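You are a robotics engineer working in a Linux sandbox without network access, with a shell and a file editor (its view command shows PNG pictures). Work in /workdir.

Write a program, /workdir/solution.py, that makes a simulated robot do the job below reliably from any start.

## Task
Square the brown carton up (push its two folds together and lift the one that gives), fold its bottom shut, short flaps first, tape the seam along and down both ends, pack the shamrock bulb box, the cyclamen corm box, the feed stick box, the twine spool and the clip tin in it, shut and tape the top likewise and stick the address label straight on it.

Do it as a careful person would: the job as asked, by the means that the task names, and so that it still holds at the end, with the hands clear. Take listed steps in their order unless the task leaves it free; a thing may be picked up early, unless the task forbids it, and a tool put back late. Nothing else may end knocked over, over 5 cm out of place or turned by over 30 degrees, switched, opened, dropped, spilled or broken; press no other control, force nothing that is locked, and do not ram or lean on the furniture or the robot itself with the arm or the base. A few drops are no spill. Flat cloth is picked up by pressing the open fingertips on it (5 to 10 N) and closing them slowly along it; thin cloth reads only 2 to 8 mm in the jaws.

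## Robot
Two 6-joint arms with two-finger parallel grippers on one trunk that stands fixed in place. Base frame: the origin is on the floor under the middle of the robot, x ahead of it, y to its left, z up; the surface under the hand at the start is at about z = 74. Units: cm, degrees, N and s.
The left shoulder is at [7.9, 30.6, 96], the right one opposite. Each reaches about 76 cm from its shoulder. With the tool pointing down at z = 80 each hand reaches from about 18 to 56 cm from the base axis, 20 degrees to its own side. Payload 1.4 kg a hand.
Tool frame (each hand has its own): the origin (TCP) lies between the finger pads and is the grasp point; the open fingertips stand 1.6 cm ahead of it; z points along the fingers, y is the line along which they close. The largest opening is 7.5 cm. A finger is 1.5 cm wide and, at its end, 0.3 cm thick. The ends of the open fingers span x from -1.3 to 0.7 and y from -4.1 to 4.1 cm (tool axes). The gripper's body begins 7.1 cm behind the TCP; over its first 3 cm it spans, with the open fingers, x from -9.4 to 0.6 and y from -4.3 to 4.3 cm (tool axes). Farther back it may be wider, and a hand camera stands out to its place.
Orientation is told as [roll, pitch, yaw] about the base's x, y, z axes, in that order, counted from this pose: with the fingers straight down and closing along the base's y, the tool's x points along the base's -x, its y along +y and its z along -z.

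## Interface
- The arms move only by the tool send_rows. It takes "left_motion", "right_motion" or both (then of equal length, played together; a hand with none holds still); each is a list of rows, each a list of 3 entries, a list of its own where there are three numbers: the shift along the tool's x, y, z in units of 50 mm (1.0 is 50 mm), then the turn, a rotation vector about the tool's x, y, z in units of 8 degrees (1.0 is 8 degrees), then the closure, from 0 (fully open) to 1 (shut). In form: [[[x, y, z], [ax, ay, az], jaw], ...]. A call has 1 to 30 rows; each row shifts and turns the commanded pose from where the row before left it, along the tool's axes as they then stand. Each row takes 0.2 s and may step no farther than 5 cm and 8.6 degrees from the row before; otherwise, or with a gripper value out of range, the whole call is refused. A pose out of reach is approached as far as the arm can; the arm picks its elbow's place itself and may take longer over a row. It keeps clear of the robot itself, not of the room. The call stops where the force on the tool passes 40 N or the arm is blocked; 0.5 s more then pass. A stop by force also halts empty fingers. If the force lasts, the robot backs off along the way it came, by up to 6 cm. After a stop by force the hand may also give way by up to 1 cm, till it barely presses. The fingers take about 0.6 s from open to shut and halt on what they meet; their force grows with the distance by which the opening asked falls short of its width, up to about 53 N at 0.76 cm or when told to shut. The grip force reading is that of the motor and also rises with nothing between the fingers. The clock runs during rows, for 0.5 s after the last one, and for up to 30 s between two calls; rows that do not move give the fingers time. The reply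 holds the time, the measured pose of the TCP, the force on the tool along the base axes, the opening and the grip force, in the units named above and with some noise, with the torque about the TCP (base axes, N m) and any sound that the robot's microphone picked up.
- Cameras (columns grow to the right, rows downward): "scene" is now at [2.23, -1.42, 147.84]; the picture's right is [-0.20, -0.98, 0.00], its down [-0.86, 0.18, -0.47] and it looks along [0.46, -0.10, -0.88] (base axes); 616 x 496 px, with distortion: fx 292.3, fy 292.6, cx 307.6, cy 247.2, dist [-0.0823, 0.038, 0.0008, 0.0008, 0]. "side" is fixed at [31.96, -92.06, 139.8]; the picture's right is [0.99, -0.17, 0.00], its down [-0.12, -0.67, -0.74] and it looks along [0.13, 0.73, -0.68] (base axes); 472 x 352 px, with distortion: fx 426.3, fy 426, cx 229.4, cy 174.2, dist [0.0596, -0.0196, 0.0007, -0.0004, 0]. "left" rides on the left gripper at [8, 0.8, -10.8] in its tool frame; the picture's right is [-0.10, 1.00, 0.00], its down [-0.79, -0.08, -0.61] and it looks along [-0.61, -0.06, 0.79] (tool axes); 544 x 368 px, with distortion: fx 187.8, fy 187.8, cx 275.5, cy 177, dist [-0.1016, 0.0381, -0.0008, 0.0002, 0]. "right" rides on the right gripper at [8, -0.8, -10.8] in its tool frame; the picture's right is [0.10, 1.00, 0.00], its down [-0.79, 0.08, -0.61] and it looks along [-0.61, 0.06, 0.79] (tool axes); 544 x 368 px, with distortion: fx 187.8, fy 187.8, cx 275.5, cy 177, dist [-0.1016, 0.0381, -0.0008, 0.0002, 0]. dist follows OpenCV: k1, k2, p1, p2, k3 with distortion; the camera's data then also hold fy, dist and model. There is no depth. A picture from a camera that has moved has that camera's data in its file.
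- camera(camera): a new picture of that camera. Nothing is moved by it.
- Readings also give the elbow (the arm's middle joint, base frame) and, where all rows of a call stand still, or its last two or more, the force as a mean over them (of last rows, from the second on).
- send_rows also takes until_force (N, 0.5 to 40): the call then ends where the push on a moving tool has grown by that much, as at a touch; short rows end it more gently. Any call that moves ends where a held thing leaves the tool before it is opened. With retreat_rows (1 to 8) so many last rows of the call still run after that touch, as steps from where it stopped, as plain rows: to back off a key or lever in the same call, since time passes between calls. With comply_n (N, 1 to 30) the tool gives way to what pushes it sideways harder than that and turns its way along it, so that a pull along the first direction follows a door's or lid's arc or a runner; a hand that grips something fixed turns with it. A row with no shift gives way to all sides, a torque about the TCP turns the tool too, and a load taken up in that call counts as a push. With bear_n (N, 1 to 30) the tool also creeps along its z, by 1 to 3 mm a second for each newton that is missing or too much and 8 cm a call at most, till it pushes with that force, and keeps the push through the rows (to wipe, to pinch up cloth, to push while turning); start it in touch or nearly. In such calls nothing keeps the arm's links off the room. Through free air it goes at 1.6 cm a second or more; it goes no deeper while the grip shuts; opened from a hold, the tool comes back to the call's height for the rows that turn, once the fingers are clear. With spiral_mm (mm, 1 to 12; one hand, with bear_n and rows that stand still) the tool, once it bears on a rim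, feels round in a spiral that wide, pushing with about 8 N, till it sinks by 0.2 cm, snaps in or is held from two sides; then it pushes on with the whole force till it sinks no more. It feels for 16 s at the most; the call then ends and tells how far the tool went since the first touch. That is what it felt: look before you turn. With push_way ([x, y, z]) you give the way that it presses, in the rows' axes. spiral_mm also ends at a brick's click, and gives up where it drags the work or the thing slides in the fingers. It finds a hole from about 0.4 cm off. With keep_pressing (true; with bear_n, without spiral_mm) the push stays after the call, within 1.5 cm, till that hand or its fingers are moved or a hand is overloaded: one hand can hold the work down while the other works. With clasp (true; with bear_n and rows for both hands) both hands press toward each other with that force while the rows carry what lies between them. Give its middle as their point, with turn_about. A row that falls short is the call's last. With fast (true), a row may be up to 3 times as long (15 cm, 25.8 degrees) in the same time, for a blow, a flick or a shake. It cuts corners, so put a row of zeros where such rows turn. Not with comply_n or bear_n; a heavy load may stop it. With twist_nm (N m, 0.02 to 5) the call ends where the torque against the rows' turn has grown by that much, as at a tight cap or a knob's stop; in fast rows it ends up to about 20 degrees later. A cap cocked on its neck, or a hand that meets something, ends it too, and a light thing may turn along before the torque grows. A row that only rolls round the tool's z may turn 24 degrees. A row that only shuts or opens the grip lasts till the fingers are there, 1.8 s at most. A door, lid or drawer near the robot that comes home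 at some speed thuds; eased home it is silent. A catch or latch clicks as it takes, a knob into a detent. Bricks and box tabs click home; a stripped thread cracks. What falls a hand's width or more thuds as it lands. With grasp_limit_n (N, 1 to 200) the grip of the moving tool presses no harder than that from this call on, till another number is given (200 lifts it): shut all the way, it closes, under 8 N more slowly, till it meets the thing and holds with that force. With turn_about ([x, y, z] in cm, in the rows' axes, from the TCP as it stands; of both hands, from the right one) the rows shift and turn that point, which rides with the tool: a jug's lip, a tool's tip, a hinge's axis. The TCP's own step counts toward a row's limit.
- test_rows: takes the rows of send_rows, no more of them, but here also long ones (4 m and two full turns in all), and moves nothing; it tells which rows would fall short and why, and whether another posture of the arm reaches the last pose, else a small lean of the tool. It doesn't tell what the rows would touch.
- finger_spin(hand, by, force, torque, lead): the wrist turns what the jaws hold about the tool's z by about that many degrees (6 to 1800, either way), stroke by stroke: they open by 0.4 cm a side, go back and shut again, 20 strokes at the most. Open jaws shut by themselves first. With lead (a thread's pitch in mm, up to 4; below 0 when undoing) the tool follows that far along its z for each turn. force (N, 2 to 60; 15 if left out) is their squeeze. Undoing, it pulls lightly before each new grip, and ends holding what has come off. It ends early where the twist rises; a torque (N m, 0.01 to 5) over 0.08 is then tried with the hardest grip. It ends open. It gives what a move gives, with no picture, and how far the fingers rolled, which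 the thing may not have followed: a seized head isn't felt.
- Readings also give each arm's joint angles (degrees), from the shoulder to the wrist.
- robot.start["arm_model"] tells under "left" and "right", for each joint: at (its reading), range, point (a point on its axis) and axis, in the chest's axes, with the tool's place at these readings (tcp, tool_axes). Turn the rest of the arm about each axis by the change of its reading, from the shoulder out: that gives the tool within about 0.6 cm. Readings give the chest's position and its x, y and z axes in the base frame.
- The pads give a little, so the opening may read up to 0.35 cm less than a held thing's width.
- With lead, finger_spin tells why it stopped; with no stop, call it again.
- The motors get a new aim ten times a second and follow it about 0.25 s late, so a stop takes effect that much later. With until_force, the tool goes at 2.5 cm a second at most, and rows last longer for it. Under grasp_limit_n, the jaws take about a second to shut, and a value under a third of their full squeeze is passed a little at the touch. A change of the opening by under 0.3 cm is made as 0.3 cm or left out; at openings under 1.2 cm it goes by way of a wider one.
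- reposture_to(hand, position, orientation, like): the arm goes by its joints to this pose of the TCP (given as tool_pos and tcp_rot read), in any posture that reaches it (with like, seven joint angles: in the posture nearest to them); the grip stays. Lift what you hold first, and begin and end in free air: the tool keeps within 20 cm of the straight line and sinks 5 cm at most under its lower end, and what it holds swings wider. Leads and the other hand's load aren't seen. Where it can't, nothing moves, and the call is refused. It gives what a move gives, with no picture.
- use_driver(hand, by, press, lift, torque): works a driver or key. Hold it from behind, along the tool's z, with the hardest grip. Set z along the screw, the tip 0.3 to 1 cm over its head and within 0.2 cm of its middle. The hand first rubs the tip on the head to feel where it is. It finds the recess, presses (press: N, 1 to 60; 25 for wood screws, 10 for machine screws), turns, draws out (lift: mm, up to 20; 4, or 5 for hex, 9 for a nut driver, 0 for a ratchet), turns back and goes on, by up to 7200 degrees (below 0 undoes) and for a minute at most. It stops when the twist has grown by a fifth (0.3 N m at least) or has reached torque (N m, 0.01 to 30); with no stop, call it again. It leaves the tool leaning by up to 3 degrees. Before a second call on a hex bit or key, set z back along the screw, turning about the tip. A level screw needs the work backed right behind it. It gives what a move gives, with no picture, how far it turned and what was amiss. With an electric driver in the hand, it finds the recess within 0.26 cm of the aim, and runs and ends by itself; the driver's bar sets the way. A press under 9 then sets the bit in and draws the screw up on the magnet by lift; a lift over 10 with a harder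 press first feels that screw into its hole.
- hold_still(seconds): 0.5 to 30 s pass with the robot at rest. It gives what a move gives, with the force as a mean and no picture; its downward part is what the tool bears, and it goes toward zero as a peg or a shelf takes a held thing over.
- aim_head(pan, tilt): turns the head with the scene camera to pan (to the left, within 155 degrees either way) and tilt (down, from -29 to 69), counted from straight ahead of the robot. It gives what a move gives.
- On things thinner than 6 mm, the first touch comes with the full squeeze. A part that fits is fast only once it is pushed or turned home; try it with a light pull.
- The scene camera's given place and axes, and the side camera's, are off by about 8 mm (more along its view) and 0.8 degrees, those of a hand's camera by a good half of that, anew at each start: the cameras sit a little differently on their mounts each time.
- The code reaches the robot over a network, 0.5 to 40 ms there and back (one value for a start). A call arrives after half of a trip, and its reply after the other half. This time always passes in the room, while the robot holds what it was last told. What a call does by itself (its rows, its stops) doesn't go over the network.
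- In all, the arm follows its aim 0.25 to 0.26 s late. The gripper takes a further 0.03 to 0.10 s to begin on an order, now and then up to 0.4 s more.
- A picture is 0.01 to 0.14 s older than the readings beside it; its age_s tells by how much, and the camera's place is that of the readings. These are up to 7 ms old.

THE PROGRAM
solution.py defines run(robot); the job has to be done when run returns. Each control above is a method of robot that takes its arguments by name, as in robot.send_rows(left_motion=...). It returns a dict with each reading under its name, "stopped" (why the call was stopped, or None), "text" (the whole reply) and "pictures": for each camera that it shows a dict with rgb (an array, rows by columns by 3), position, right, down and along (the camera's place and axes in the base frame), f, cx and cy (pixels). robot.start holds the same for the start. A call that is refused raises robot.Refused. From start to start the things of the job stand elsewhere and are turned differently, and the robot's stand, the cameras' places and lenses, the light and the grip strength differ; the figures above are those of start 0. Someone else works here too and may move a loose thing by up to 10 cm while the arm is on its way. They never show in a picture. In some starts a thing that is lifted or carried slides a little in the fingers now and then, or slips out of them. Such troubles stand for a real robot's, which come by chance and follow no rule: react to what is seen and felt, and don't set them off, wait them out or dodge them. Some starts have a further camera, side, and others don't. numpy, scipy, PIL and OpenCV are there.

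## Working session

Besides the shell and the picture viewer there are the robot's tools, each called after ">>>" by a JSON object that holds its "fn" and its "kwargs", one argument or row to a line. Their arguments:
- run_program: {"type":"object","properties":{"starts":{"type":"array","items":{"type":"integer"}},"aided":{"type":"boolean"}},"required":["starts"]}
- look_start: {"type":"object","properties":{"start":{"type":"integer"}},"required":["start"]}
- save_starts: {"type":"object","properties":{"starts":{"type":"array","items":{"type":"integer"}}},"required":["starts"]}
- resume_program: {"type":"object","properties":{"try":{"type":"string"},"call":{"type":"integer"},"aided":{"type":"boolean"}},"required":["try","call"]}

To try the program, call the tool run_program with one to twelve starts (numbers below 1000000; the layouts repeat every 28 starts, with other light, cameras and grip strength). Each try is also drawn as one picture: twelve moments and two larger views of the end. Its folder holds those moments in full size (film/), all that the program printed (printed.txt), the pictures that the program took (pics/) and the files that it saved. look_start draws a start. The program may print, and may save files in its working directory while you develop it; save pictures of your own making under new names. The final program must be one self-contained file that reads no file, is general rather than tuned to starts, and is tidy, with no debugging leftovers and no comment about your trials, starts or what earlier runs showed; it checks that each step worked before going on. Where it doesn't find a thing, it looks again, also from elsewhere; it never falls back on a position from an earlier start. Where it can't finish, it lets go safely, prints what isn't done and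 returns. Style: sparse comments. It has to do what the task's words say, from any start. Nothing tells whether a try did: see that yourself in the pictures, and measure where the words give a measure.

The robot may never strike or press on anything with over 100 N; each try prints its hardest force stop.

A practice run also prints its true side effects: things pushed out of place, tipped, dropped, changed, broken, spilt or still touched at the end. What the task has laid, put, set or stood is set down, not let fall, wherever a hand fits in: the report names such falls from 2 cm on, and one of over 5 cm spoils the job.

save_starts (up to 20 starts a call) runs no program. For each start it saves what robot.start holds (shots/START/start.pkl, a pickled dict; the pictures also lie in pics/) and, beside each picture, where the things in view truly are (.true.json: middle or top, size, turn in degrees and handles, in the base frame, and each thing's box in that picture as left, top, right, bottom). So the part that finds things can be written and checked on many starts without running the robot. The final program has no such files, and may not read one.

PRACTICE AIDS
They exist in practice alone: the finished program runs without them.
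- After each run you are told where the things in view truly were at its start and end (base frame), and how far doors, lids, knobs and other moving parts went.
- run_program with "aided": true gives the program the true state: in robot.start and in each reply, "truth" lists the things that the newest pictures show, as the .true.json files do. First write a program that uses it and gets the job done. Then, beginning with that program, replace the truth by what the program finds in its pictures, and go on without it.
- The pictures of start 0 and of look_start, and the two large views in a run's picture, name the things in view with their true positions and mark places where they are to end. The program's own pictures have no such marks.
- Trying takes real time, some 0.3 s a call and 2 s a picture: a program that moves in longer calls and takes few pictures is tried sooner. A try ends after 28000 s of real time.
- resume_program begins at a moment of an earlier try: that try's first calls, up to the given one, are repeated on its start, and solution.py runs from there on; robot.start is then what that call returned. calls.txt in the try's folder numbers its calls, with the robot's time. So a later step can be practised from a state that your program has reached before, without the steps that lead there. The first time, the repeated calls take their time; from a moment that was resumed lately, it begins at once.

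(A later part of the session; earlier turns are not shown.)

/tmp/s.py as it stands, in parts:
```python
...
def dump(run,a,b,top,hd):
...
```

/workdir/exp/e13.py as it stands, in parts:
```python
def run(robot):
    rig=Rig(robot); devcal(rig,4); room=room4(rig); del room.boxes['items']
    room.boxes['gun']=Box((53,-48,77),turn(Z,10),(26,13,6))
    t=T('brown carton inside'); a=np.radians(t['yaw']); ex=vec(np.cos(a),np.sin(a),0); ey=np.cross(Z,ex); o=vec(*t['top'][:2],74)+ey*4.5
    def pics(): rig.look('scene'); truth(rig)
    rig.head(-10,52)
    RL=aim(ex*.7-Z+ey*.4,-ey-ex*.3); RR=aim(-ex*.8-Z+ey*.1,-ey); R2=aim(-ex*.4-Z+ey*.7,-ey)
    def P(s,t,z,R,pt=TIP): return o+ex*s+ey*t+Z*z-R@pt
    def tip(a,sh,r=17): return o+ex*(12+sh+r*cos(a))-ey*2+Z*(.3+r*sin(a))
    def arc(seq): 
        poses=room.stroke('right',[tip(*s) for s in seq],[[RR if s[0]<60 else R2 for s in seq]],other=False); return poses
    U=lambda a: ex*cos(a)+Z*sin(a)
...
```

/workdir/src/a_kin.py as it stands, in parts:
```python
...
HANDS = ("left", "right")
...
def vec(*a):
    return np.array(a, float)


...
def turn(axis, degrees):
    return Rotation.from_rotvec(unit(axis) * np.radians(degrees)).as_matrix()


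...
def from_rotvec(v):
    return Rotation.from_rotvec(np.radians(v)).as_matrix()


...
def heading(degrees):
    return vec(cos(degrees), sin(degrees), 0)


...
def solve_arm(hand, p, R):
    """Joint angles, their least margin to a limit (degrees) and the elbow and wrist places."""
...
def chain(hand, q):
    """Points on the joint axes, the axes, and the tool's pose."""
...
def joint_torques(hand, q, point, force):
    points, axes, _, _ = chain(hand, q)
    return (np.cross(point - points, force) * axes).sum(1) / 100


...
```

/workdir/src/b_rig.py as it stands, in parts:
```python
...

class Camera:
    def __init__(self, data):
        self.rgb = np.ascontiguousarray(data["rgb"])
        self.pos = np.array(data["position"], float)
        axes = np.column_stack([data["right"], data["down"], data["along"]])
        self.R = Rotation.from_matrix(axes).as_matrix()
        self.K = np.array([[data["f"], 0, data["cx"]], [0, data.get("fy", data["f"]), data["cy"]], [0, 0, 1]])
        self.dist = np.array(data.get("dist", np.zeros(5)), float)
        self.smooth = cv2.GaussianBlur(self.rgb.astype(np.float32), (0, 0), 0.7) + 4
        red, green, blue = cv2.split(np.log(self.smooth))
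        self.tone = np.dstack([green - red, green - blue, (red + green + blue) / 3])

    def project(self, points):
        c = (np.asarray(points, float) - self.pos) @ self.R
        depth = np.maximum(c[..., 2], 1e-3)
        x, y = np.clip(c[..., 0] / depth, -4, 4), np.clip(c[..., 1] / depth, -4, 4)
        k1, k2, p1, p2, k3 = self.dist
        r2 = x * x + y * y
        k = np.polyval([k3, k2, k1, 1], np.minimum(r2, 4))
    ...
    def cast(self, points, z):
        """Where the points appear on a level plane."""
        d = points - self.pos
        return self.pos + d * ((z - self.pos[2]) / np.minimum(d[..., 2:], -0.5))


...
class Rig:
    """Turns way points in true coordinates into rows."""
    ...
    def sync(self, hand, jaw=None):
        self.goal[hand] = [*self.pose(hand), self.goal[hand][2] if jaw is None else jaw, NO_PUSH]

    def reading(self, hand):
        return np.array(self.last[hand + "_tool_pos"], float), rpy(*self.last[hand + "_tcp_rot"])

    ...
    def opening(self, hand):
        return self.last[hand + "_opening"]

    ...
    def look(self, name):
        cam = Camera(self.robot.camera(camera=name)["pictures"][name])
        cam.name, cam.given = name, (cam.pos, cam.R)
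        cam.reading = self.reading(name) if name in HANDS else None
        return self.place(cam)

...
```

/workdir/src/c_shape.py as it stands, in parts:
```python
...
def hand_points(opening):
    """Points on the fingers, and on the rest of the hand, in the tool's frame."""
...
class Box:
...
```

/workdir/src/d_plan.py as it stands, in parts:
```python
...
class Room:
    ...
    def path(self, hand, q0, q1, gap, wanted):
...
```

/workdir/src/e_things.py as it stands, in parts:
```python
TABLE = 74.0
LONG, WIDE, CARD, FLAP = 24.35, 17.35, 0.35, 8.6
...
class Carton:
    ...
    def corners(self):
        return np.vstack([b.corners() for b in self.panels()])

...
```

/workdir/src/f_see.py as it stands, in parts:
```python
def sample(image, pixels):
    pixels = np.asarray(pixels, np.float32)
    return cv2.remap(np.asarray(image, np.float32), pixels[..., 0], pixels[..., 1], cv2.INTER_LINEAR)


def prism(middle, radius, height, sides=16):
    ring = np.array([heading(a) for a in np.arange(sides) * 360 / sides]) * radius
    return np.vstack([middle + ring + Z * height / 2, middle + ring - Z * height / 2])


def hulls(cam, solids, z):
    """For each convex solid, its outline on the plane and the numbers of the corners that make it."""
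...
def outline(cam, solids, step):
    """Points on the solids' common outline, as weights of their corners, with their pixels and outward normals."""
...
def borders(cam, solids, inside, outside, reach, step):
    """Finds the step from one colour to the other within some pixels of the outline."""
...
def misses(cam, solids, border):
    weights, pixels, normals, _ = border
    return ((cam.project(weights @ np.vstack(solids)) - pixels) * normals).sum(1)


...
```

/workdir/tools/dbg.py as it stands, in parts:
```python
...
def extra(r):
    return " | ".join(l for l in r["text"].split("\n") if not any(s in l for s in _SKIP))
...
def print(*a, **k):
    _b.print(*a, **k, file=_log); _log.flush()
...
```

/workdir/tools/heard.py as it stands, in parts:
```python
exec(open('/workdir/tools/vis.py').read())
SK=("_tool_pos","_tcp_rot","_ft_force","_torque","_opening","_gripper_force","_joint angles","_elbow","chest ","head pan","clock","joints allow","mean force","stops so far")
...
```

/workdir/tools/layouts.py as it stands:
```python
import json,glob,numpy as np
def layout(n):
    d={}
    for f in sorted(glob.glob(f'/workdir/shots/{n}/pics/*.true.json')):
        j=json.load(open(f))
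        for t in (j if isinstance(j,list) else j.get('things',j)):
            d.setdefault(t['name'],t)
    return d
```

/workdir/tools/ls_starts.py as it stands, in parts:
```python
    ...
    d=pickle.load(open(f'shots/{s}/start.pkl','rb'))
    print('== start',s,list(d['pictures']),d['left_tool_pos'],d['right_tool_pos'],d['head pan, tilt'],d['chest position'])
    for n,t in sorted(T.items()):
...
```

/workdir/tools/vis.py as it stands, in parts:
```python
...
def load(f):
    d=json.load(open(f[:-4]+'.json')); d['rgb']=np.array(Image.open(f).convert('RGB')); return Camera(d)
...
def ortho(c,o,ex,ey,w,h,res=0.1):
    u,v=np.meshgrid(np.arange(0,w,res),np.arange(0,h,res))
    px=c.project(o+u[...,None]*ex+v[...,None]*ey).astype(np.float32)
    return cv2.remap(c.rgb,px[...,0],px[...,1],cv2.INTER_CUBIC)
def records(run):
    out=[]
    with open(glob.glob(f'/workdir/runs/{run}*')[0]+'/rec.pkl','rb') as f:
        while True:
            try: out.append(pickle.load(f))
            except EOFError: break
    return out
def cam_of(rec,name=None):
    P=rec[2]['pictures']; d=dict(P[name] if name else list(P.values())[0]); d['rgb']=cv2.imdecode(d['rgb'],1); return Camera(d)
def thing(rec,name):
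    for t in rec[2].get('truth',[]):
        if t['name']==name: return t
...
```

View /workdir/v/a.png

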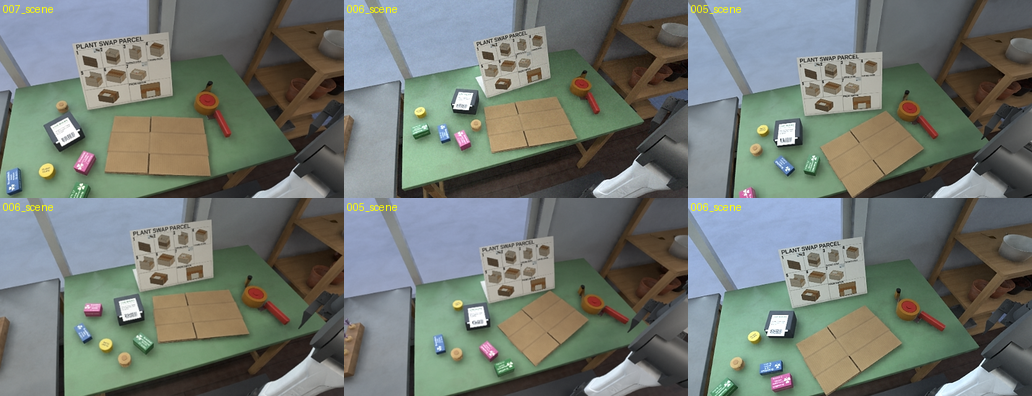

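View /workdir/v/b.png

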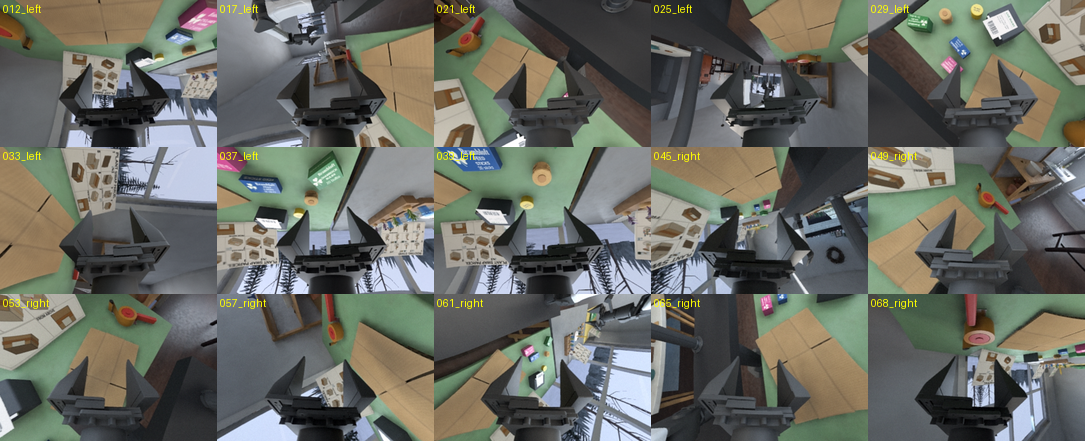

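```bash
cd /workdir; python3 - <<'E'
s=open('src/b_rig.py').read()
s=s.replace('''        self.tone = np.dstack([green - red, green - blue, (red + green + blue) / 3])
''','''        tone = np.dstack([green - red, green - blue, (red + green + blue) / 3])
        table = tone[(np.abs(tone[..., 0] - 0.23) < 0.13) & (np.abs(tone[..., 1] - 0.22) < 0.12) & (tone[..., 2] > 4)]
        self.tone = tone - (np.median(table, 0) if len(table) > 3000 else (0.23, 0.21, 4.9))

    def mask(self, *colours):
        inside = [cv2.inRange(self.tone, *zip(*COLOURS[name])) for name in colours]
        return np.max(inside, 0) > 0
''')
s=s.replace('''class Camera:
''','''# Ranges of log(green / red), log(green / blue) and log brightness, counted from the table's colour.
COLOURS = {
    "table": ((-0.13, 0.15), (-0.13, 0.15), (-1.6, 0.45)),
    "card": ((-0.62, -0.24), (-0.08, 0.42), (-1.3, 0.6)),
    "tape": ((-1.2, -0.45), (0.42, 2.0), (-1.6, 0.5)),
    "red": ((-3.0, -0.85), (-0.6, 0.3), (-2.0, 0.5)),
}


class Camera:
''')
open('src/b_rig.py','w').write(s)
E
cat >> src/f_see.py <<'E'


def plan_view(cam, image, middle, half, z, cell):
    """The image as a map of the level plane: rows along x, columns along y."""
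    steps = np.arange(-round(half / cell), round(half / cell) + 1) * cell
    points = np.stack(np.broadcast_arrays(middle[0] + steps[:, None], middle[1] + steps, z), -1)
    return sample(image, cam.project(points)) * ((points - cam.pos) @ cam.R[:, 2] > 3)


def search(cam, shape, guess, score, reach, turns, cell=0.4, rim=1.6):
    """The place (x, y, yaw) near the guess where the shape best covers what scores high and is rimmed by what scores low."""
    best = (-np.inf,)
    z = np.vstack(shape(guess))[:, 2].mean()
    size = np.linalg.norm(cam.cast(np.vstack(shape(guess)), z)[:, :2] - guess[:2], axis=1).max() + rim + 1
    seen, count = plan_view(cam, score, guess, size + reach, z, cell), round(size / cell)
    for yaw in guess[2] + np.asarray(turns):
        body = np.zeros((2 * count + 1,) * 2, np.uint8)
        for flat, _ in hulls(cam, shape(vec(*guess[:2], yaw)), z):
            cv2.fillConvexPoly(body, np.int32(((flat - guess[:2]) / cell + count)[:, ::-1] * 16), 1, shift=4)
        around = cv2.dilate(body, cv2.getStructuringElement(cv2.MORPH_ELLIPSE, (2 * round(rim / cell) + 1,) * 2)) - body
        fits = cv2.matchTemplate(seen, np.float32(body / body.sum() - around / around.sum()), cv2.TM_CCORR)
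        at = np.unravel_index(fits.argmax(), fits.shape)
        best = max(best, (fits.max(), *(guess[:2] + (np.array(at) - len(fits) // 2) * cell), yaw))
    return np.array(best[1:]), best[0]


def flat_carton(place):
    """The four panels of the folded tube, flaps and all; the place is that of the wall on the table."""
    ex, ey = heading(place[2]), heading(place[2] + 90)
    panels = ((-12, 0, 12, 0, 13.7), (12, 0, 29, 0.6, 13.3), (-12, 0.35, 5, 0.95, 13.3), (5, 0.95, 29, 0.95, 13.7))
    return [np.array([vec(*place[:2], TABLE + z + up) + ex * s + ey * w for s, z in (p[:2], p[2:4]) for w in (-p[4], p[4]) for up in (0, CARD)])
            for p in panels]


def table_box(front, left, thick=2.5):
    return Box((front + 35, left - 60, TABLE - thick / 2), np.eye(3), (70, 120, thick))


def own_hand(cam):
    """The part of a hand camera's picture that the hand may fill."""
    mask = np.zeros(cam.rgb.shape[:2], np.uint8)
    if cam.name in HANDS:
        p, R = cam.reading
        fingers, body = hand_points(round(cam.opening, 1))
        seen = (cam.pos, cam.R)
        cam.pos, cam.R = cam.given
        for part in (*np.split(fingers, 2), body[body[:, 0] < 1]):
            cv2.fillConvexPoly(mask, cv2.convexHull(np.int32(cam.project(part @ R.T + p))), 1)
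        cam.pos, cam.R = seen
    return cv2.dilate(mask, np.ones((21, 21))) > 0


ARM_SPREAD = vec(0.8, 0.25, 0.25, 2.5, 2.5, 2.5, 1.0, 1.0, 0.5, 0.4, 0.4, 0.4, 0.4, 0.4, 0.4)
HEAD_SPREAD = vec(0.7, 0.7, 0.7, 0.8, 0.8, 1.2)


def calibrate(rig, cams, table, flat, reaches):
    """Fits the errors of the head and the arms to the outlines of the table and the flat carton in all pictures."""
    parts = {"scene": slice(5, 11), "left": slice(11, 26), "right": slice(26, 41)}
    spread = np.r_[np.full(5, 20.0), HEAD_SPREAD, ARM_SPREAD, ARM_SPREAD]
    mean = np.r_[table, flat, np.zeros(36)]
    values = np.r_[table, flat, rig.head_error, rig.arms["left"].errors, rig.arms["right"].errors]
    masks = []
    for cam in cams:
        green, card, free = cam.mask("table"), cam.mask("card"), ~own_hand(cam)
        masks.append([(green, ~green & ~card & free), (card, green)])

    def shapes(v):
        return [table_box(*v[:2]).corners()], flat_carton(v[2:5])

    def residuals(cam, found, v):
        rig.place(cam, v[parts[cam.name]])
        return np.concatenate([misses(cam, solids, border) for solids, border in zip(shapes(v), found)])

    for reach in reaches:
        found = [[borders(rig.place(cam, values[parts[cam.name]]), solids, *pair, reach, step)
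                  for solids, pair, step in zip(shapes(values), pairs, (2, 1))] for cam, pairs in zip(cams, masks)]
        for scale in reach * vec(0.8, 0.4, 0.2):
            normal, slope, left = np.diag(spread ** -2.0), (values - mean) / spread ** 2, []
            for cam, border in zip(cams, found):
                used = np.r_[0:5, parts[cam.name]]
                r = residuals(cam, border, values)
                J = np.column_stack([residuals(cam, border, values + step) - r for step in np.eye(41)[used] * 0.01]) / 0.01
                weights = 1 / (1 + (r / scale) ** 2) ** 2 / (1 + scale ** 2)
                # No picture counts for more than the arm's play allows.
                play = J[:, -6:] * 0.1
                W = np.diag(weights) - (play.T * weights).T @ np.linalg.solve(np.eye(6) + (play.T * weights) @ play, play.T * weights)
                normal[np.ix_(used, used)] += J.T @ W @ J
                slope[used] += J.T @ W @ r
                left.append(r)
            values = values - np.linalg.solve(normal, slope)
    rig.head_error = values[parts["scene"]]
    for h in HANDS:
        rig.arms[h].errors = values[parts[h]]
        rig.sync(h)
    for cam in cams:
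        rig.place(cam)
    return values[:2], values[2:5], left
E
python3 - <<'E'
s=open('/workdir/src/b_rig.py').read()
s=s.replace('''        cam.reading = self.reading(name) if name in HANDS else None
''','''        if name in HANDS:
            cam.reading, cam.opening = self.reading(name), self.opening(name)
''')
open('/workdir/src/b_rig.py','w').write(s)
E
cat >> tools/vis.py <<'E'
def replay(run):
    """rig + cameras of a recorded run (no calibration applied)"""
    rs=records(run)
    class FR: start=dict(rs[0][2])
    rig=Rig(FR()); cams=[]
    for i,r in enumerate(rs[1:],1):
        if r[0]=='camera':
            name=r[1]['camera']; c=cam_of(r); c.name,c.given,c.truth,c.n=name,(c.pos,c.R),{t['name']:t for t in r[2].get('truth',[])},i
            if name in HANDS: c.reading,c.opening=rig.reading(name),rig.opening(name)
            cams.append(c)
        elif 'left_tool_pos' in r[2]: rig.last=r[2]
    return rig,cams
def draw(cam,solids,im=None,col=(255,255,0),pts=None):
    im=cam.rgb.copy() if im is None else im
    for p in outline(cam,solids,.5)[1]: im[int(p[1]+.5),int(p[0]+.5)]=col
    if pts is not None:
        for p in pts: im[int(p[1]+.5),int(p[0]+.5)]=(255,0,0)
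    return im
def save(ims,cols,scale=1,f='a'):
    ims=[cv2.resize(i,None,fx=scale,fy=scale,interpolation=cv2.INTER_AREA if scale<1 else cv2.INTER_NEAREST) for i in ims]; h=max(i.shape[0] for i in ims); w=max(i.shape[1] for i in ims)
    ims=[np.pad(i,((0,h-i.shape[0]),(0,w-i.shape[1]),(0,0))) for i in ims]; ims+=[0*ims[0]]*(-len(ims)%cols)
    Image.fromarray(np.vstack([np.hstack(ims[i:i+cols]) for i in range(0,len(ims),cols)])).save(f'/workdir/v/{f}.png')
E
cat >> src/f_see.py <<'E'


def find_table(cam):
    """The x of the table's front edge and the y of its left one."""
    score = np.float32(cam.mask("table"))
    return search(cam, lambda place: [table_box(*(place[:2] + (-35, 60))).corners()], vec(62, -22, 0), score, 25, [0], 0.5, 4)[0][:2] + (-35, 60)


def find_flat(cam, near=None):
    score = np.float32(cam.mask("card")) - cam.mask("table")
    place, fit = search(cam, flat_carton, vec(45, -20, -90) if near is None else near, score, 24, np.arange(-45, 46, 3), 0.6, 2.4)
    return place if fit > 1.1 else None
E
cat > /tmp/c1.py <<'E'
exec(open('/workdir/tools/vis.py').read()); sys.path.insert(0,'/workdir/tools'); import time
from layouts import *
for n in map(int,sys.argv[2:]):
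    t0=time.time(); rig,cams=replay(f'{sys.argv[1]}_start{n}'+('/' if 0 else ''))if 0 else replay(f'{sys.argv[1]}_start{n}')
    L=layout(n); t=L['brown carton inside']; true=vec(*t['top'][:2],0)+heading(t['yaw']+90)*4.5; true[2]=t['yaw']
    sc=cams[0]; tb=find_table(sc); fl=find_flat(sc); print(n,'coarse',tb,fl-true,end=' ')
    tb,fl,left=calibrate(rig,[sc],tb,fl,(8,4,3)); print('scene',tb,fl-true,rig.head_error,np.median(np.abs(left[0])).round(2),len(left[0]))
    if len(cams)>10:
        use=[sc]+[c for c in cams if c.name=='left'][:6]+[c for c in cams if c.name=='right'][:6]
        tb,fl,left=calibrate(rig,use,tb,fl,(30,20,10,5,3)); print('  all',tb,fl-true,rig.head_error,round(time.time()-t0),'s')
        print('  ',[f'{np.median(np.abs(r)):.1f}/{len(r)}' for r in left])
        for h in HANDS: print('  ',h,rig.arms[h].errors)
        save([draw(c,flat_carton(fl),draw(c,[table_box(*tb).corners()])) for c in use[1:7]],3,.7)
E
sed -i "s#glob.glob(f'/workdir/runs/{run}\*')\[0\]#sorted(glob.glob(f'/workdir/runs/{run}*'))[0]#" tools/vis.py; python3 /tmp/c1.py 057 1 2 13 9 20 23
```

```text
1 coarse [26.  49.5] [ 1.1   3.32 -1.  ] scene [24.71 46.59] [ 0.09  1.36 -0.52] [-0.44  1.19 -0.2  -0.01 -0.22 -0.64] 0.3 335
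2 coarse [34.5 30.5] [ 0.73 -0.15  1.  ] scene [34.92 29.52] [ 0.58 -0.93  0.51] [ 0.07  0.49  1.04 -0.   -0.19 -0.55] 0.26 355
13 coarse [30. 25.] [ 1.17 -0.62  1.  ] scene [29.85 24.86] [ 0.54 -0.68 -0.  ] [-0.16  0.11  0.67 -0.    0.16  0.47] 0.24 355
9 coarse [22.5 36. ] [-1.6   1.38  1.  ] scene [24.43 36.16] [-0.17  0.92 -0.63] [ 0.73 -0.01  0.78  0.   -0.32 -0.93] 0.25 323
  all [24.13 35.32] [-0.51  0.19 -0.52] [ 0.79  0.13  0.74  0.54 -0.1  -0.93] 2 s
   ['0.3/324', '0.3/145', '1.0/150', '0.7/141', '0.7/115', '0.5/129', '0.2/98', '0.4/93', '0.9/189', '0.4/125', '0.6/133', '0.7/136', '0.9/179']
   left [-0.05  0.18  0.09  2.91  0.08 -2.44  1.02  0.41 -0.36 -0.08 -0.24 -0.06  0.2  -0.02 -0.66]
   right [-0.07 -0.05 -0.03 -0.04  0.04 -1.44 -0.54  0.34  0.06  0.09  0.04 -0.04  0.16  0.02  0.06]
20 coarse [25.5 27. ] [0.56 0.74 1.  ] scene [25.19 25.3 ] [ 0.69 -0.21 -0.27] [ 0.01  0.62 -0.12 -0.   -0.02 -0.07] 0.3 312
  all [23.85 25.15] [-0.8  -0.11 -0.1 ] [ 0.03  0.68 -0.11  0.32  1.01 -0.77] 2 s
   ['0.3/311', '0.8/144', '0.6/127', '0.8/209', '0.5/163', '0.5/104', '0.4/135', '0.4/124', '0.9/221', '0.4/101', '0.6/120', '0.8/180', '0.8/166']
   left [ 0.3   0.15  0.1   3.53 -1.12 -2.14  1.04  0.43 -0.61 -0.08 -0.01  0.03  0.18 -0.36 -0.06]
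   right [-0.44  0.03  0.01  3.13  1.44 -0.49  0.61 -0.35 -0.06 -0.09 -0.19 -0.02  0.44 -0.   -0.17]
23 coarse [24.5 45. ] [ 0.05  0.03 -1.  ] scene [24.21 45.47] [-0.49  0.43 -0.21] [-0.17 -0.15  0.14  0.   -0.13 -0.36] 0.25 341
  all [24.02 45.03] [-0.66  0.08 -0.2 ] [-0.19 -0.06  0.12  0.22 -0.1  -0.46] 2 s
   ['0.2/339', '0.5/141', '1.3/119', '0.8/182', '0.6/163', '0.6/175', '0.2/81', '0.5/121', '0.6/173', '0.3/143', '0.6/127', '0.9/159', '0.8/194']
   left [ 0.79  0.08  0.11 -0.2  -2.16  3.52 -0.53  0.26 -0.33 -0.57 -0.37  0.14  0.16 -0.22 -0.09]
   right [-0.22  0.05 -0.    3.36 -0.2   0.05  0.69  0.06 -0.33 -0.29 -0.06 -0.08  0.23  0.39  0.09]
```

```bash
cd /workdir; cat > /tmp/c2.py <<'E'
exec(open('/workdir/tools/vis.py').read())
import copy
def flat2(place,g):
    ex, ey = heading(place[2]), heading(place[2] + 90)
    a,b,w1,w2=-12+g[0],29+g[1],13.7+g[2],13.3+g[3]
    panels = ((a, 0, 12, 0, w1), (12, 0, b, 0.6, w2), (a, 0.35, 5, 0.95, w2), (5, 0.95, b, 0.95, w1))
    return [np.array([vec(*place[:2], TABLE + z + up) + ex * s + ey * w for s, z in (p[:2], p[2:4]) for w in (-p[4], p[4]) for up in (0, CARD)]) for p in panels]
for n in (9,20,23):
    rig,cams=replay(f'057_start{n}'); sc=cams[0]; tb=find_table(sc); fl=find_flat(sc)
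    use=[sc]+[c for c in cams if c.name=='left'][:6]+[c for c in cams if c.name=='right'][:6]
    tb,fl,left=calibrate(rig,[sc],tb,fl,(8,4,3)); tb,fl,left=calibrate(rig,use,tb,fl,(30,20,10,5,3))
    B=[]
    for c in use:
        green,card,free=c.mask('table'),c.mask('card'),~own_hand(c)
        B.append([borders(c,[table_box(*tb).corners()],green,~green&~card&free,5,2),borders(c,flat_carton(fl),card,green,4,1)])
    def f(x):
        S=[[Box((tb[0]+35,tb[1]-60,TABLE-x[0]/2),np.eye(3),(70+x[1],120+x[2],x[0])).corners()],flat2(fl+x[7:10],np.r_[0,x[4:7]])]; out=[]
        for k,(c,b) in enumerate(zip(use,B)):
            d=copy.copy(c); v=x[10+6*k:16+6*k]; d.pos=c.pos+v[3:]; d.R=c.R@from_rotvec(v[:3])
            out+=[misses(d,s,bb) for s,bb in zip(S,b)]
        return np.r_[np.concatenate(out),x[10:]*1.0,x[3]]
    x0=np.zeros(10+78); x0[0]=2.5
    r=least_squares(f,x0,loss='cauchy',f_scale=.4,max_nfev=15); print(n,'thick,dx,dy',r.x[:3],'carton len,w1,w2',r.x[4:7],r.x[7:10],'res',np.median(np.abs(r.fun)).round(2))
    print('   view sd',r.x[16:].reshape(-1,6).std(0),'scene',r.x[10:16])
E
python3 /tmp/c2.py
```

```text
9 thick,dx,dy [ 2.32 -0.21 -0.19] carton len,w1,w2 [-0.08 -0.01  0.06] [ 0.07 -0.02  0.03] res 0.18
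   view sd [0.44 0.29 0.29 0.24 0.17 0.2 ] scene [-0.02 -0.07  0.06  0.18 -0.25 -0.07]
20 thick,dx,dy [ 2.26 -0.28 -0.16] carton len,w1,w2 [-0.2  -0.04  0.05] [ 0.17 -0.09  0.03] res 0.21
   view sd [0.45 0.35 0.37 0.27 0.22 0.38] scene [-0.08  0.1  -0.03  0.34  0.05 -0.11]
23 thick,dx,dy [ 2.49 -0.12  0.04] carton len,w1,w2 [-0.13  0.01  0.05] [ 0.08 -0.09  0.08] res 0.21
   view sd [0.44 0.2  0.29 0.21 0.23 0.2 ] scene [-0.11  0.04 -0.02  0.19  0.07  0.13]
```

View /workdir/v/a.png

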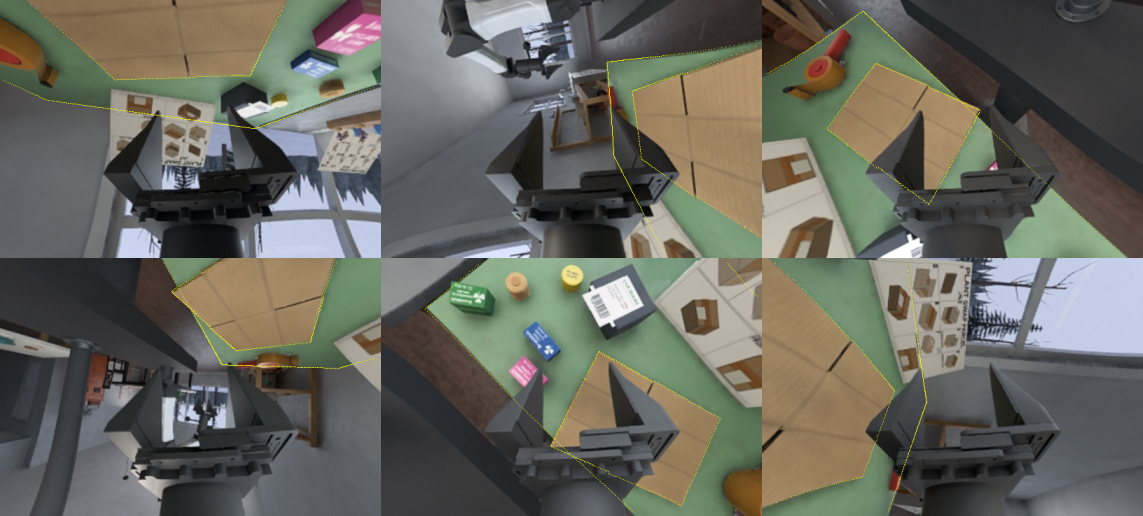

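```bash
cd /workdir; cat > /tmp/c3.py <<'E'
exec(open('/workdir/tools/vis.py').read())
import copy
D=[]
for run in sys.argv[1:]:
    rig,cams=replay(run); sc=cams[0]; tb=find_table(sc); fl=find_flat(sc)
    use=[sc]+[c for c in cams if c.name=='left'][:6]+[c for c in cams if c.name=='right'][:6]
    tb,fl,left=calibrate(rig,[sc],tb,fl,(8,4,3)); tb,fl,left=calibrate(rig,use,tb,fl,(30,20,10,5,3))
    B=[]
    for c in use:
        green,card,free=c.mask('table'),c.mask('card'),~own_hand(c)
        B.append([borders(c,[table_box(*tb).corners()],green,~green&~card&free,5,2),borders(c,flat_carton(fl),card,green,4,1)])
        c.rgb=c.smooth=c.tone=None
    D.append((use,B,np.r_[tb,fl,rig.head_error,rig.arms['left'].errors,rig.arms['right'].errors]))
pickle.dump([([vars(c) for c in u],B,v) for u,B,v in D],open('/tmp/cal.pkl','wb'))
E
python3 /tmp/c3.py 057_start9 057_start20 057_start23
cat > /tmp/c4.py <<'E'
exec(open('/workdir/tools/vis.py').read())
D=pickle.load(open('/tmp/cal.pkl','rb'))
class FR: start=pickle.load(open('/workdir/shots/4/start.pkl','rb'))
rig=Rig(FR()); parts = {"scene": slice(5, 11), "left": slice(11, 26), "right": slice(26, 41)}
def mk(d): c=Camera.__new__(Camera); c.__dict__.update(d); return c
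D=[([mk(c) for c in u],B,v) for u,B,v in D]
def tau(c):
    q=solve_arm(c.name,*c.reading)[0]; P,A,p,R=chain(c.name,q)
    t=joint_torques(c.name,q,p+R@vec(-3,0,-11),-Z*9)
    t[:4]+=joint_torques(c.name,q,P[4],-Z*4)[:4]; t[:3]+=joint_torques(c.name,q,(P[2]+P[3])/2,-Z*12)[:3]; t[:2]+=joint_torques(c.name,q,(P[1]+P[2])/2,-Z*15)[:2]
    return q,t
for u,_,_ in D:
    for c in u[1:]: c.q,c.tau=tau(c)
print(np.array([c.tau for c in D[0][0][1:]]))
spread=np.r_[np.full(5,20.),HEAD_SPREAD,ARM_SPREAD,ARM_SPREAD]
def fit(name,nG,nL,extra,sG,sL=1):
    def res(k,v,g):
        use,B,v0=D[k]; S=[[table_box(*v[:2],2.35).corners()],flat_carton(v[2:5])]; out=[]
        for c,b in zip(use,B):
            e=v[parts[c.name]].copy()
            if c.name!='scene': l=v[41:].reshape(2,-1)[int(c.name=='right')] if nL else None; e[:6]+=extra(c,g,l)
            rig.place(c,e); out+=[misses(c,s,bb) for s,bb in zip(S,b)]
        return np.concatenate(out)
    V=[np.r_[d[2],np.zeros(2*nL)] for d in D]; g=np.zeros(nG); n=41+2*nL; sp=np.r_[spread,np.ones(2*nL)*sL]
    for it in range(6):
        N=len(D)*n+nG; H=np.zeros((N,N)); b=np.zeros(N); allr=[]
        for k,v in enumerate(V):
            r=res(k,v,g); J=np.column_stack([res(k,v+s*.01,g)-r for s in np.eye(n)]+[res(k,v,g+s*.01)-r for s in np.eye(nG)])/.01
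            w=1/(1+(r/.8)**2)/1.5**2; ix=np.r_[k*n:k*n+n,len(D)*n:N]; H[np.ix_(ix,ix)]+=(J.T*w)@J; b[ix]+=(J.T*w)@r; allr.append(r)
            H[ix[:n],ix[:n]]+=sp**-2.; b[ix[5:n]]+=(v/sp**2)[5:]
        H[np.arange(N-nG,N),np.arange(N-nG,N)]+=sG**-2.; b[N-nG:]+=g/sG**2
        d=-np.linalg.solve(H,b); V=[v+d[k*n:k*n+n] for k,v in enumerate(V)]; g=g+d[N-nG:]
    r=np.concatenate(allr); print(name,'med',np.median(np.abs(r)).round(3),'cost',np.log1p((r/.8)**2).sum().round(),'g',g,'sd',np.sqrt(np.diag(np.linalg.inv(H)))[N-nG:])
    if nL: print(np.array([v[41:] for v in V]))
    return V
if __name__=='__main__':
    fit('none',0,0,lambda c,g,l:0,1)
    fit('flex',6,0,lambda c,g,l:g*c.tau,2)
    fit('lash',6,0,lambda c,g,l:g*np.tanh(c.tau/.05),2)
    fit('gain',0,6,lambda c,g,l:l*c.q/60,2,.5)
E
python3 /tmp/c4.py
```

```text
[[ 0.   10.59  5.14  0.36 -0.18  0.02]
 [ 0.    7.29  4.28  0.98  0.13  0.13]
 [ 0.    8.9   4.02 -0.45  0.44 -0.  ]
 [ 0.    7.62  4.6  -0.16  0.27  0.03]
 [ 0.    8.71  4.45 -0.17 -0.41 -0.02]
 [ 0.    9.18  4.94  1.02 -0.13 -0.12]
 [ 0.    7.36  4.45 -0.25 -0.23 -0.03]
 [ 0.    4.53  4.48  0.02  0.51 -0.03]
 [ 0.    8.89  4.   -0.46  0.44 -0.  ]
 [ 0.    3.92  3.87 -0.43  0.41  0.11]
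 [ 0.    1.94  5.51  0.77 -0.32 -0.1 ]
 [ 0.    4.75  4.03 -0.29 -0.43  0.05]]
none med 0.454 cost 3583.0 g [] sd []
flex med 0.369 cost 3018.0 g [ 0.    0.03  0.03  0.67  0.21 -0.07] sd [2.   0.01 0.04 0.06 0.08 0.41]
lash med 0.372 cost 3056.0 g [ 0.    0.35  0.33  0.29  0.03 -0.15] sd [2.   0.15 0.21 0.02 0.03 0.03]
gain med 0.365 cost 2945.0 g [] sd []
[[ 0.53  0.35 -0.22 -0.42  0.21 -0.03 -0.29  0.12 -0.27 -1.22  0.23 -0.06]
 [ 0.51  0.29 -0.05 -0.3   0.16 -0.06 -0.68  0.18 -0.05 -0.99 -0.09  0.12]
 [ 0.47  0.04 -0.16 -0.32  0.13 -0.   -0.34 -0.2  -0.33 -0.85  0.11  0.1 ]]
```

```bash
cd /workdir; cat >> tools/vis.py <<'E'
def calibrated(run):
    rig,cams=replay(run); sc=cams[0]; tb=find_table(sc); fl=find_flat(sc)
    use=[sc]+[c for c in cams if c.name=='left'][:6]+[c for c in cams if c.name=='right'][:6]
    tb,fl,left=calibrate(rig,[sc],tb,fl,(8,4,3))
    if len(use)>1: tb,fl,left=calibrate(rig,use,tb,fl,(30,20,10,5,3))
    for c in cams: rig.place(c)
    return rig,cams,tb,fl
E
cat > /tmp/g1.py <<'E'
exec(open('/workdir/tools/vis.py').read())
rig,cams,tb,fl=calibrated('057_start23'); g=vec(49.2,-52.8,76.9)+vec(-.66,.08,0); ex,ey=heading(29),heading(119); ims=[]
for c,z in ((cams[0],77),(cams[3],77),(cams[10],77),(cams[11],77)):
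    im=ortho(c,g-ex*18+ey*10+Z*(z-76.9),ex,-ey,36,20,.08).copy()
    for s in range(-15,16,5):
        for t in range(-5,6,5): cv2.drawMarker(im,(int((s+18)/.08),int((10-t)/.08)),(0,255,255),0,5)
    ims.append(im); print((c.pos-g)@np.column_stack([ex,ey,Z]))
c=cams[-1]; ims.append(cv2.resize(c.rgb[0:125,160:385],None,fx=2,fy=2,interpolation=cv2.INTER_CUBIC))
c=cams[7]; ims.append(cv2.resize(c.rgb[0:200,40:400],None,fx=1.25,fy=1.25,interpolation=cv2.INTER_CUBIC))
save(ims,2)
E
python3 /tmp/g1.py
```

```text
[-15.36  66.18  72.64]
[15.73 60.4  31.24]
[ 5.48 41.11 36.88]
[11.53 42.01 31.2 ]
```

View /workdir/v/a.png

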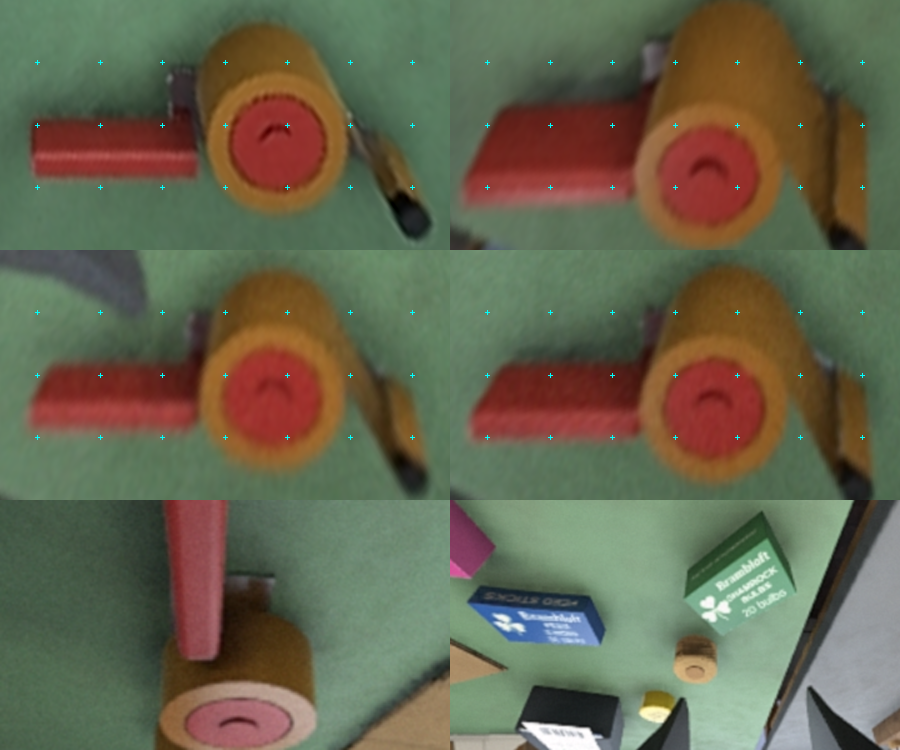

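```bash
cd /workdir; cat >> tools/vis.py <<'E'
sys.path.insert(0,'/workdir/tools'); from layouts import layout
def true_flat(n):
    t=layout(n)['brown carton inside']; true=vec(*t['top'][:2],0)+heading(t['yaw']+90)*4.5; true[2]=t['yaw']; return true
def shot(n):
    class FR: start=pickle.load(open(f'/workdir/shots/{n}/start.pkl','rb'))
    rig=Rig(FR()); c=Camera(FR.start['pictures']['scene']); c.name,c.given='scene',(c.pos,c.R)
    tb=find_table(c); fl=true_flat(n); tb,fl,_=calibrate(rig,[c],tb,fl,(10,6,4,3)); return rig,c,tb,fl
def to_seen(n,fl,p):
    t=true_flat(n); return turn(Z,fl[2]-t[2])@(vec(*p)-vec(*t[:2],0))+vec(*fl[:2],0)
E
cat > /tmp/h1.py <<'E'
exec(open('/workdir/tools/vis.py').read())
H={}
def add(n,c,fl):
    for k,t in layout(n).items():
        if k.endswith(('box','spool','tin','label')) and 'carton' not in k:
            p=to_seen(n,fl,t['centre']); s=np.array(t['size'])-.6; s[2]=max(s[2],.01)
            sol=prism(p,s[0]/2,s[2]) if s[0]==s[1] else Box(p,turn(Z,t['yaw']),s).corners()
            if ((sol-c.pos)@c.R[:,2]).min()<5: continue
            m=np.zeros(c.rgb.shape[:2],'u1'); cv2.fillConvexPoly(m,cv2.convexHull(np.int32(c.project(sol)*16)),1,shift=4); m[own_hand(c)]=0
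            px=c.tone[cv2.erode(m,np.ones((2,2)))>0]
            if len(px): H.setdefault(k,[]).append(px[np.random.randint(len(px),size=150)])
    g=cv2.morphologyEx(c.mask('table').astype('u1'),cv2.MORPH_CLOSE,np.ones((5,5))); px=c.tone[cv2.erode(g,np.ones((5,5)))>0]; H.setdefault('table',[]).append(px[np.random.randint(len(px),size=300)])
for n in range(28): rig,c,tb,fl=shot(n); add(n,c,fl)
for n in (9,20,23):
    rig,cams,tb,fl=calibrated(f'057_start{n}')
    for c in cams[1:]: add(n,c,fl)
im=np.zeros((450,600,3),'u1')+255; cols={'table':(120,120,120),'sham':(0,160,0),'cycl':(255,0,200),'feed':(0,0,255),'twin':(150,80,0),'clip':(230,200,0),'addr':(0,200,200)}
for k,v in H.items():
    v=np.vstack(v); col=cols.get(k[:4],cols['table'])
    for a,b,_ in v:
        x,y=int((a+1.5)*200),int((1.35-b)*180)
        if 0<=x<600 and 0<=y<450: im[y,x]=col
for a in np.arange(-1.5,1.5,.25): cv2.line(im,(int((a+1.5)*200),440),(int((a+1.5)*200),450),0); cv2.putText(im,f'{a:g}',(int((a+1.5)*200)-8,436),0,.3,0)
for b in np.arange(-1,1.3,.25): cv2.putText(im,f'-{b:g}',(0,int((1.35-b)*180)+3),0,.3,0)
save([im],1)
E
python3 /tmp/h1.py
```

```text
(no output)
```

View /workdir/v/a.png

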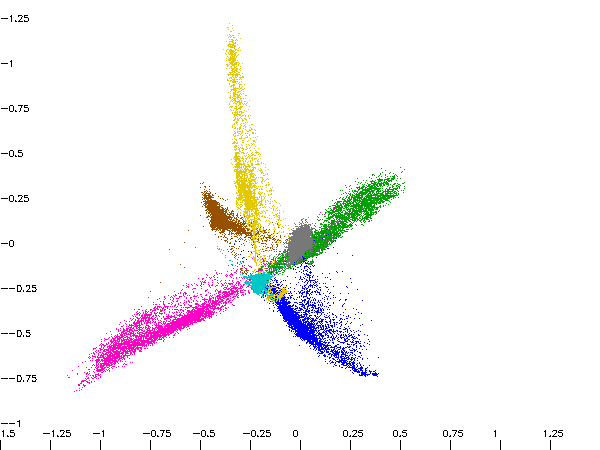

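```bash
cd /workdir; cat > /tmp/p1.py <<'E'
exec(open('/workdir/tools/vis.py').read())
seen=0
for n in range(28):
    L=layout(n)
    for k in ('leaflet','label feeder','red tape gun'):
        if k in L and seen<8: print(n,L[k]); seen+=1
for r in records('056_start4'):
    t=thing(r,'leaflet')
    if t: print(t); break
ims=[]
for n in (1,2,9,13,20,23):
    rig,cams,tb,fl=calibrated(f'057_start{n}'); c=cams[0]
    im=ortho(c,vec(tb[0]+70,tb[1]-25,74),-Y,-X,70,45,.2).copy()
    for x in range(30,70,5):
        for y in range(30,95,10): cv2.drawMarker(im,(int((y-25)/.2),int((70-x)/.2)),(255,0,255),0,4)
    ims.append(im); print(n,tb)
save(ims,3)
E
python3 /tmp/p1.py
```

```text
1 {'name': 'label feeder', 'centre': [57.0, 18.4, 77.7], 'size': [12.0, 11.8, 7.5], 'yaw': -67.0, 'tilt': 0, 'foot_top_z': [74.0, 81.5], 'box': [234, 173, 306, 240]}
5 {'name': 'label feeder', 'centre': [61.6, 14.0, 77.7], 'size': [12.0, 11.8, 7.5], 'yaw': -90.0, 'tilt': 0, 'foot_top_z': [74.0, 81.5], 'box': [233, 198, 271, 259]}
10 {'name': 'label feeder', 'centre': [56.6, -0.9, 77.7], 'size': [12.0, 11.8, 7.5], 'yaw': -84.0, 'tilt': 0, 'foot_top_z': [74.0, 81.5], 'box': [234, 180, 278, 240]}
14 {'name': 'label feeder', 'centre': [61.6, 14.0, 77.7], 'size': [12.0, 11.8, 7.5], 'yaw': -90.0, 'tilt': 0, 'foot_top_z': [74.0, 81.5], 'box': [221, 201, 270, 255]}
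16 {'name': 'label feeder', 'centre': [56.6, 4.0, 77.7], 'size': [12.0, 11.8, 7.5], 'yaw': -90.0, 'tilt': 0, 'foot_top_z': [74.0, 81.5], 'box': [237, 184, 271, 237]}
{'name': 'leaflet', 'centre': [84.4, -15.0, 87.3], 'size': [42.0, 19.3, 26.5], 'yaw': -90.0, 'tilt': 0, 'foot_top_z': [74.0, 100.5]}
1 [24.71 46.59]
2 [34.92 29.52]
9 [24.13 35.32]
13 [29.85 24.86]
20 [23.85 25.15]
23 [24.02 45.03]
```

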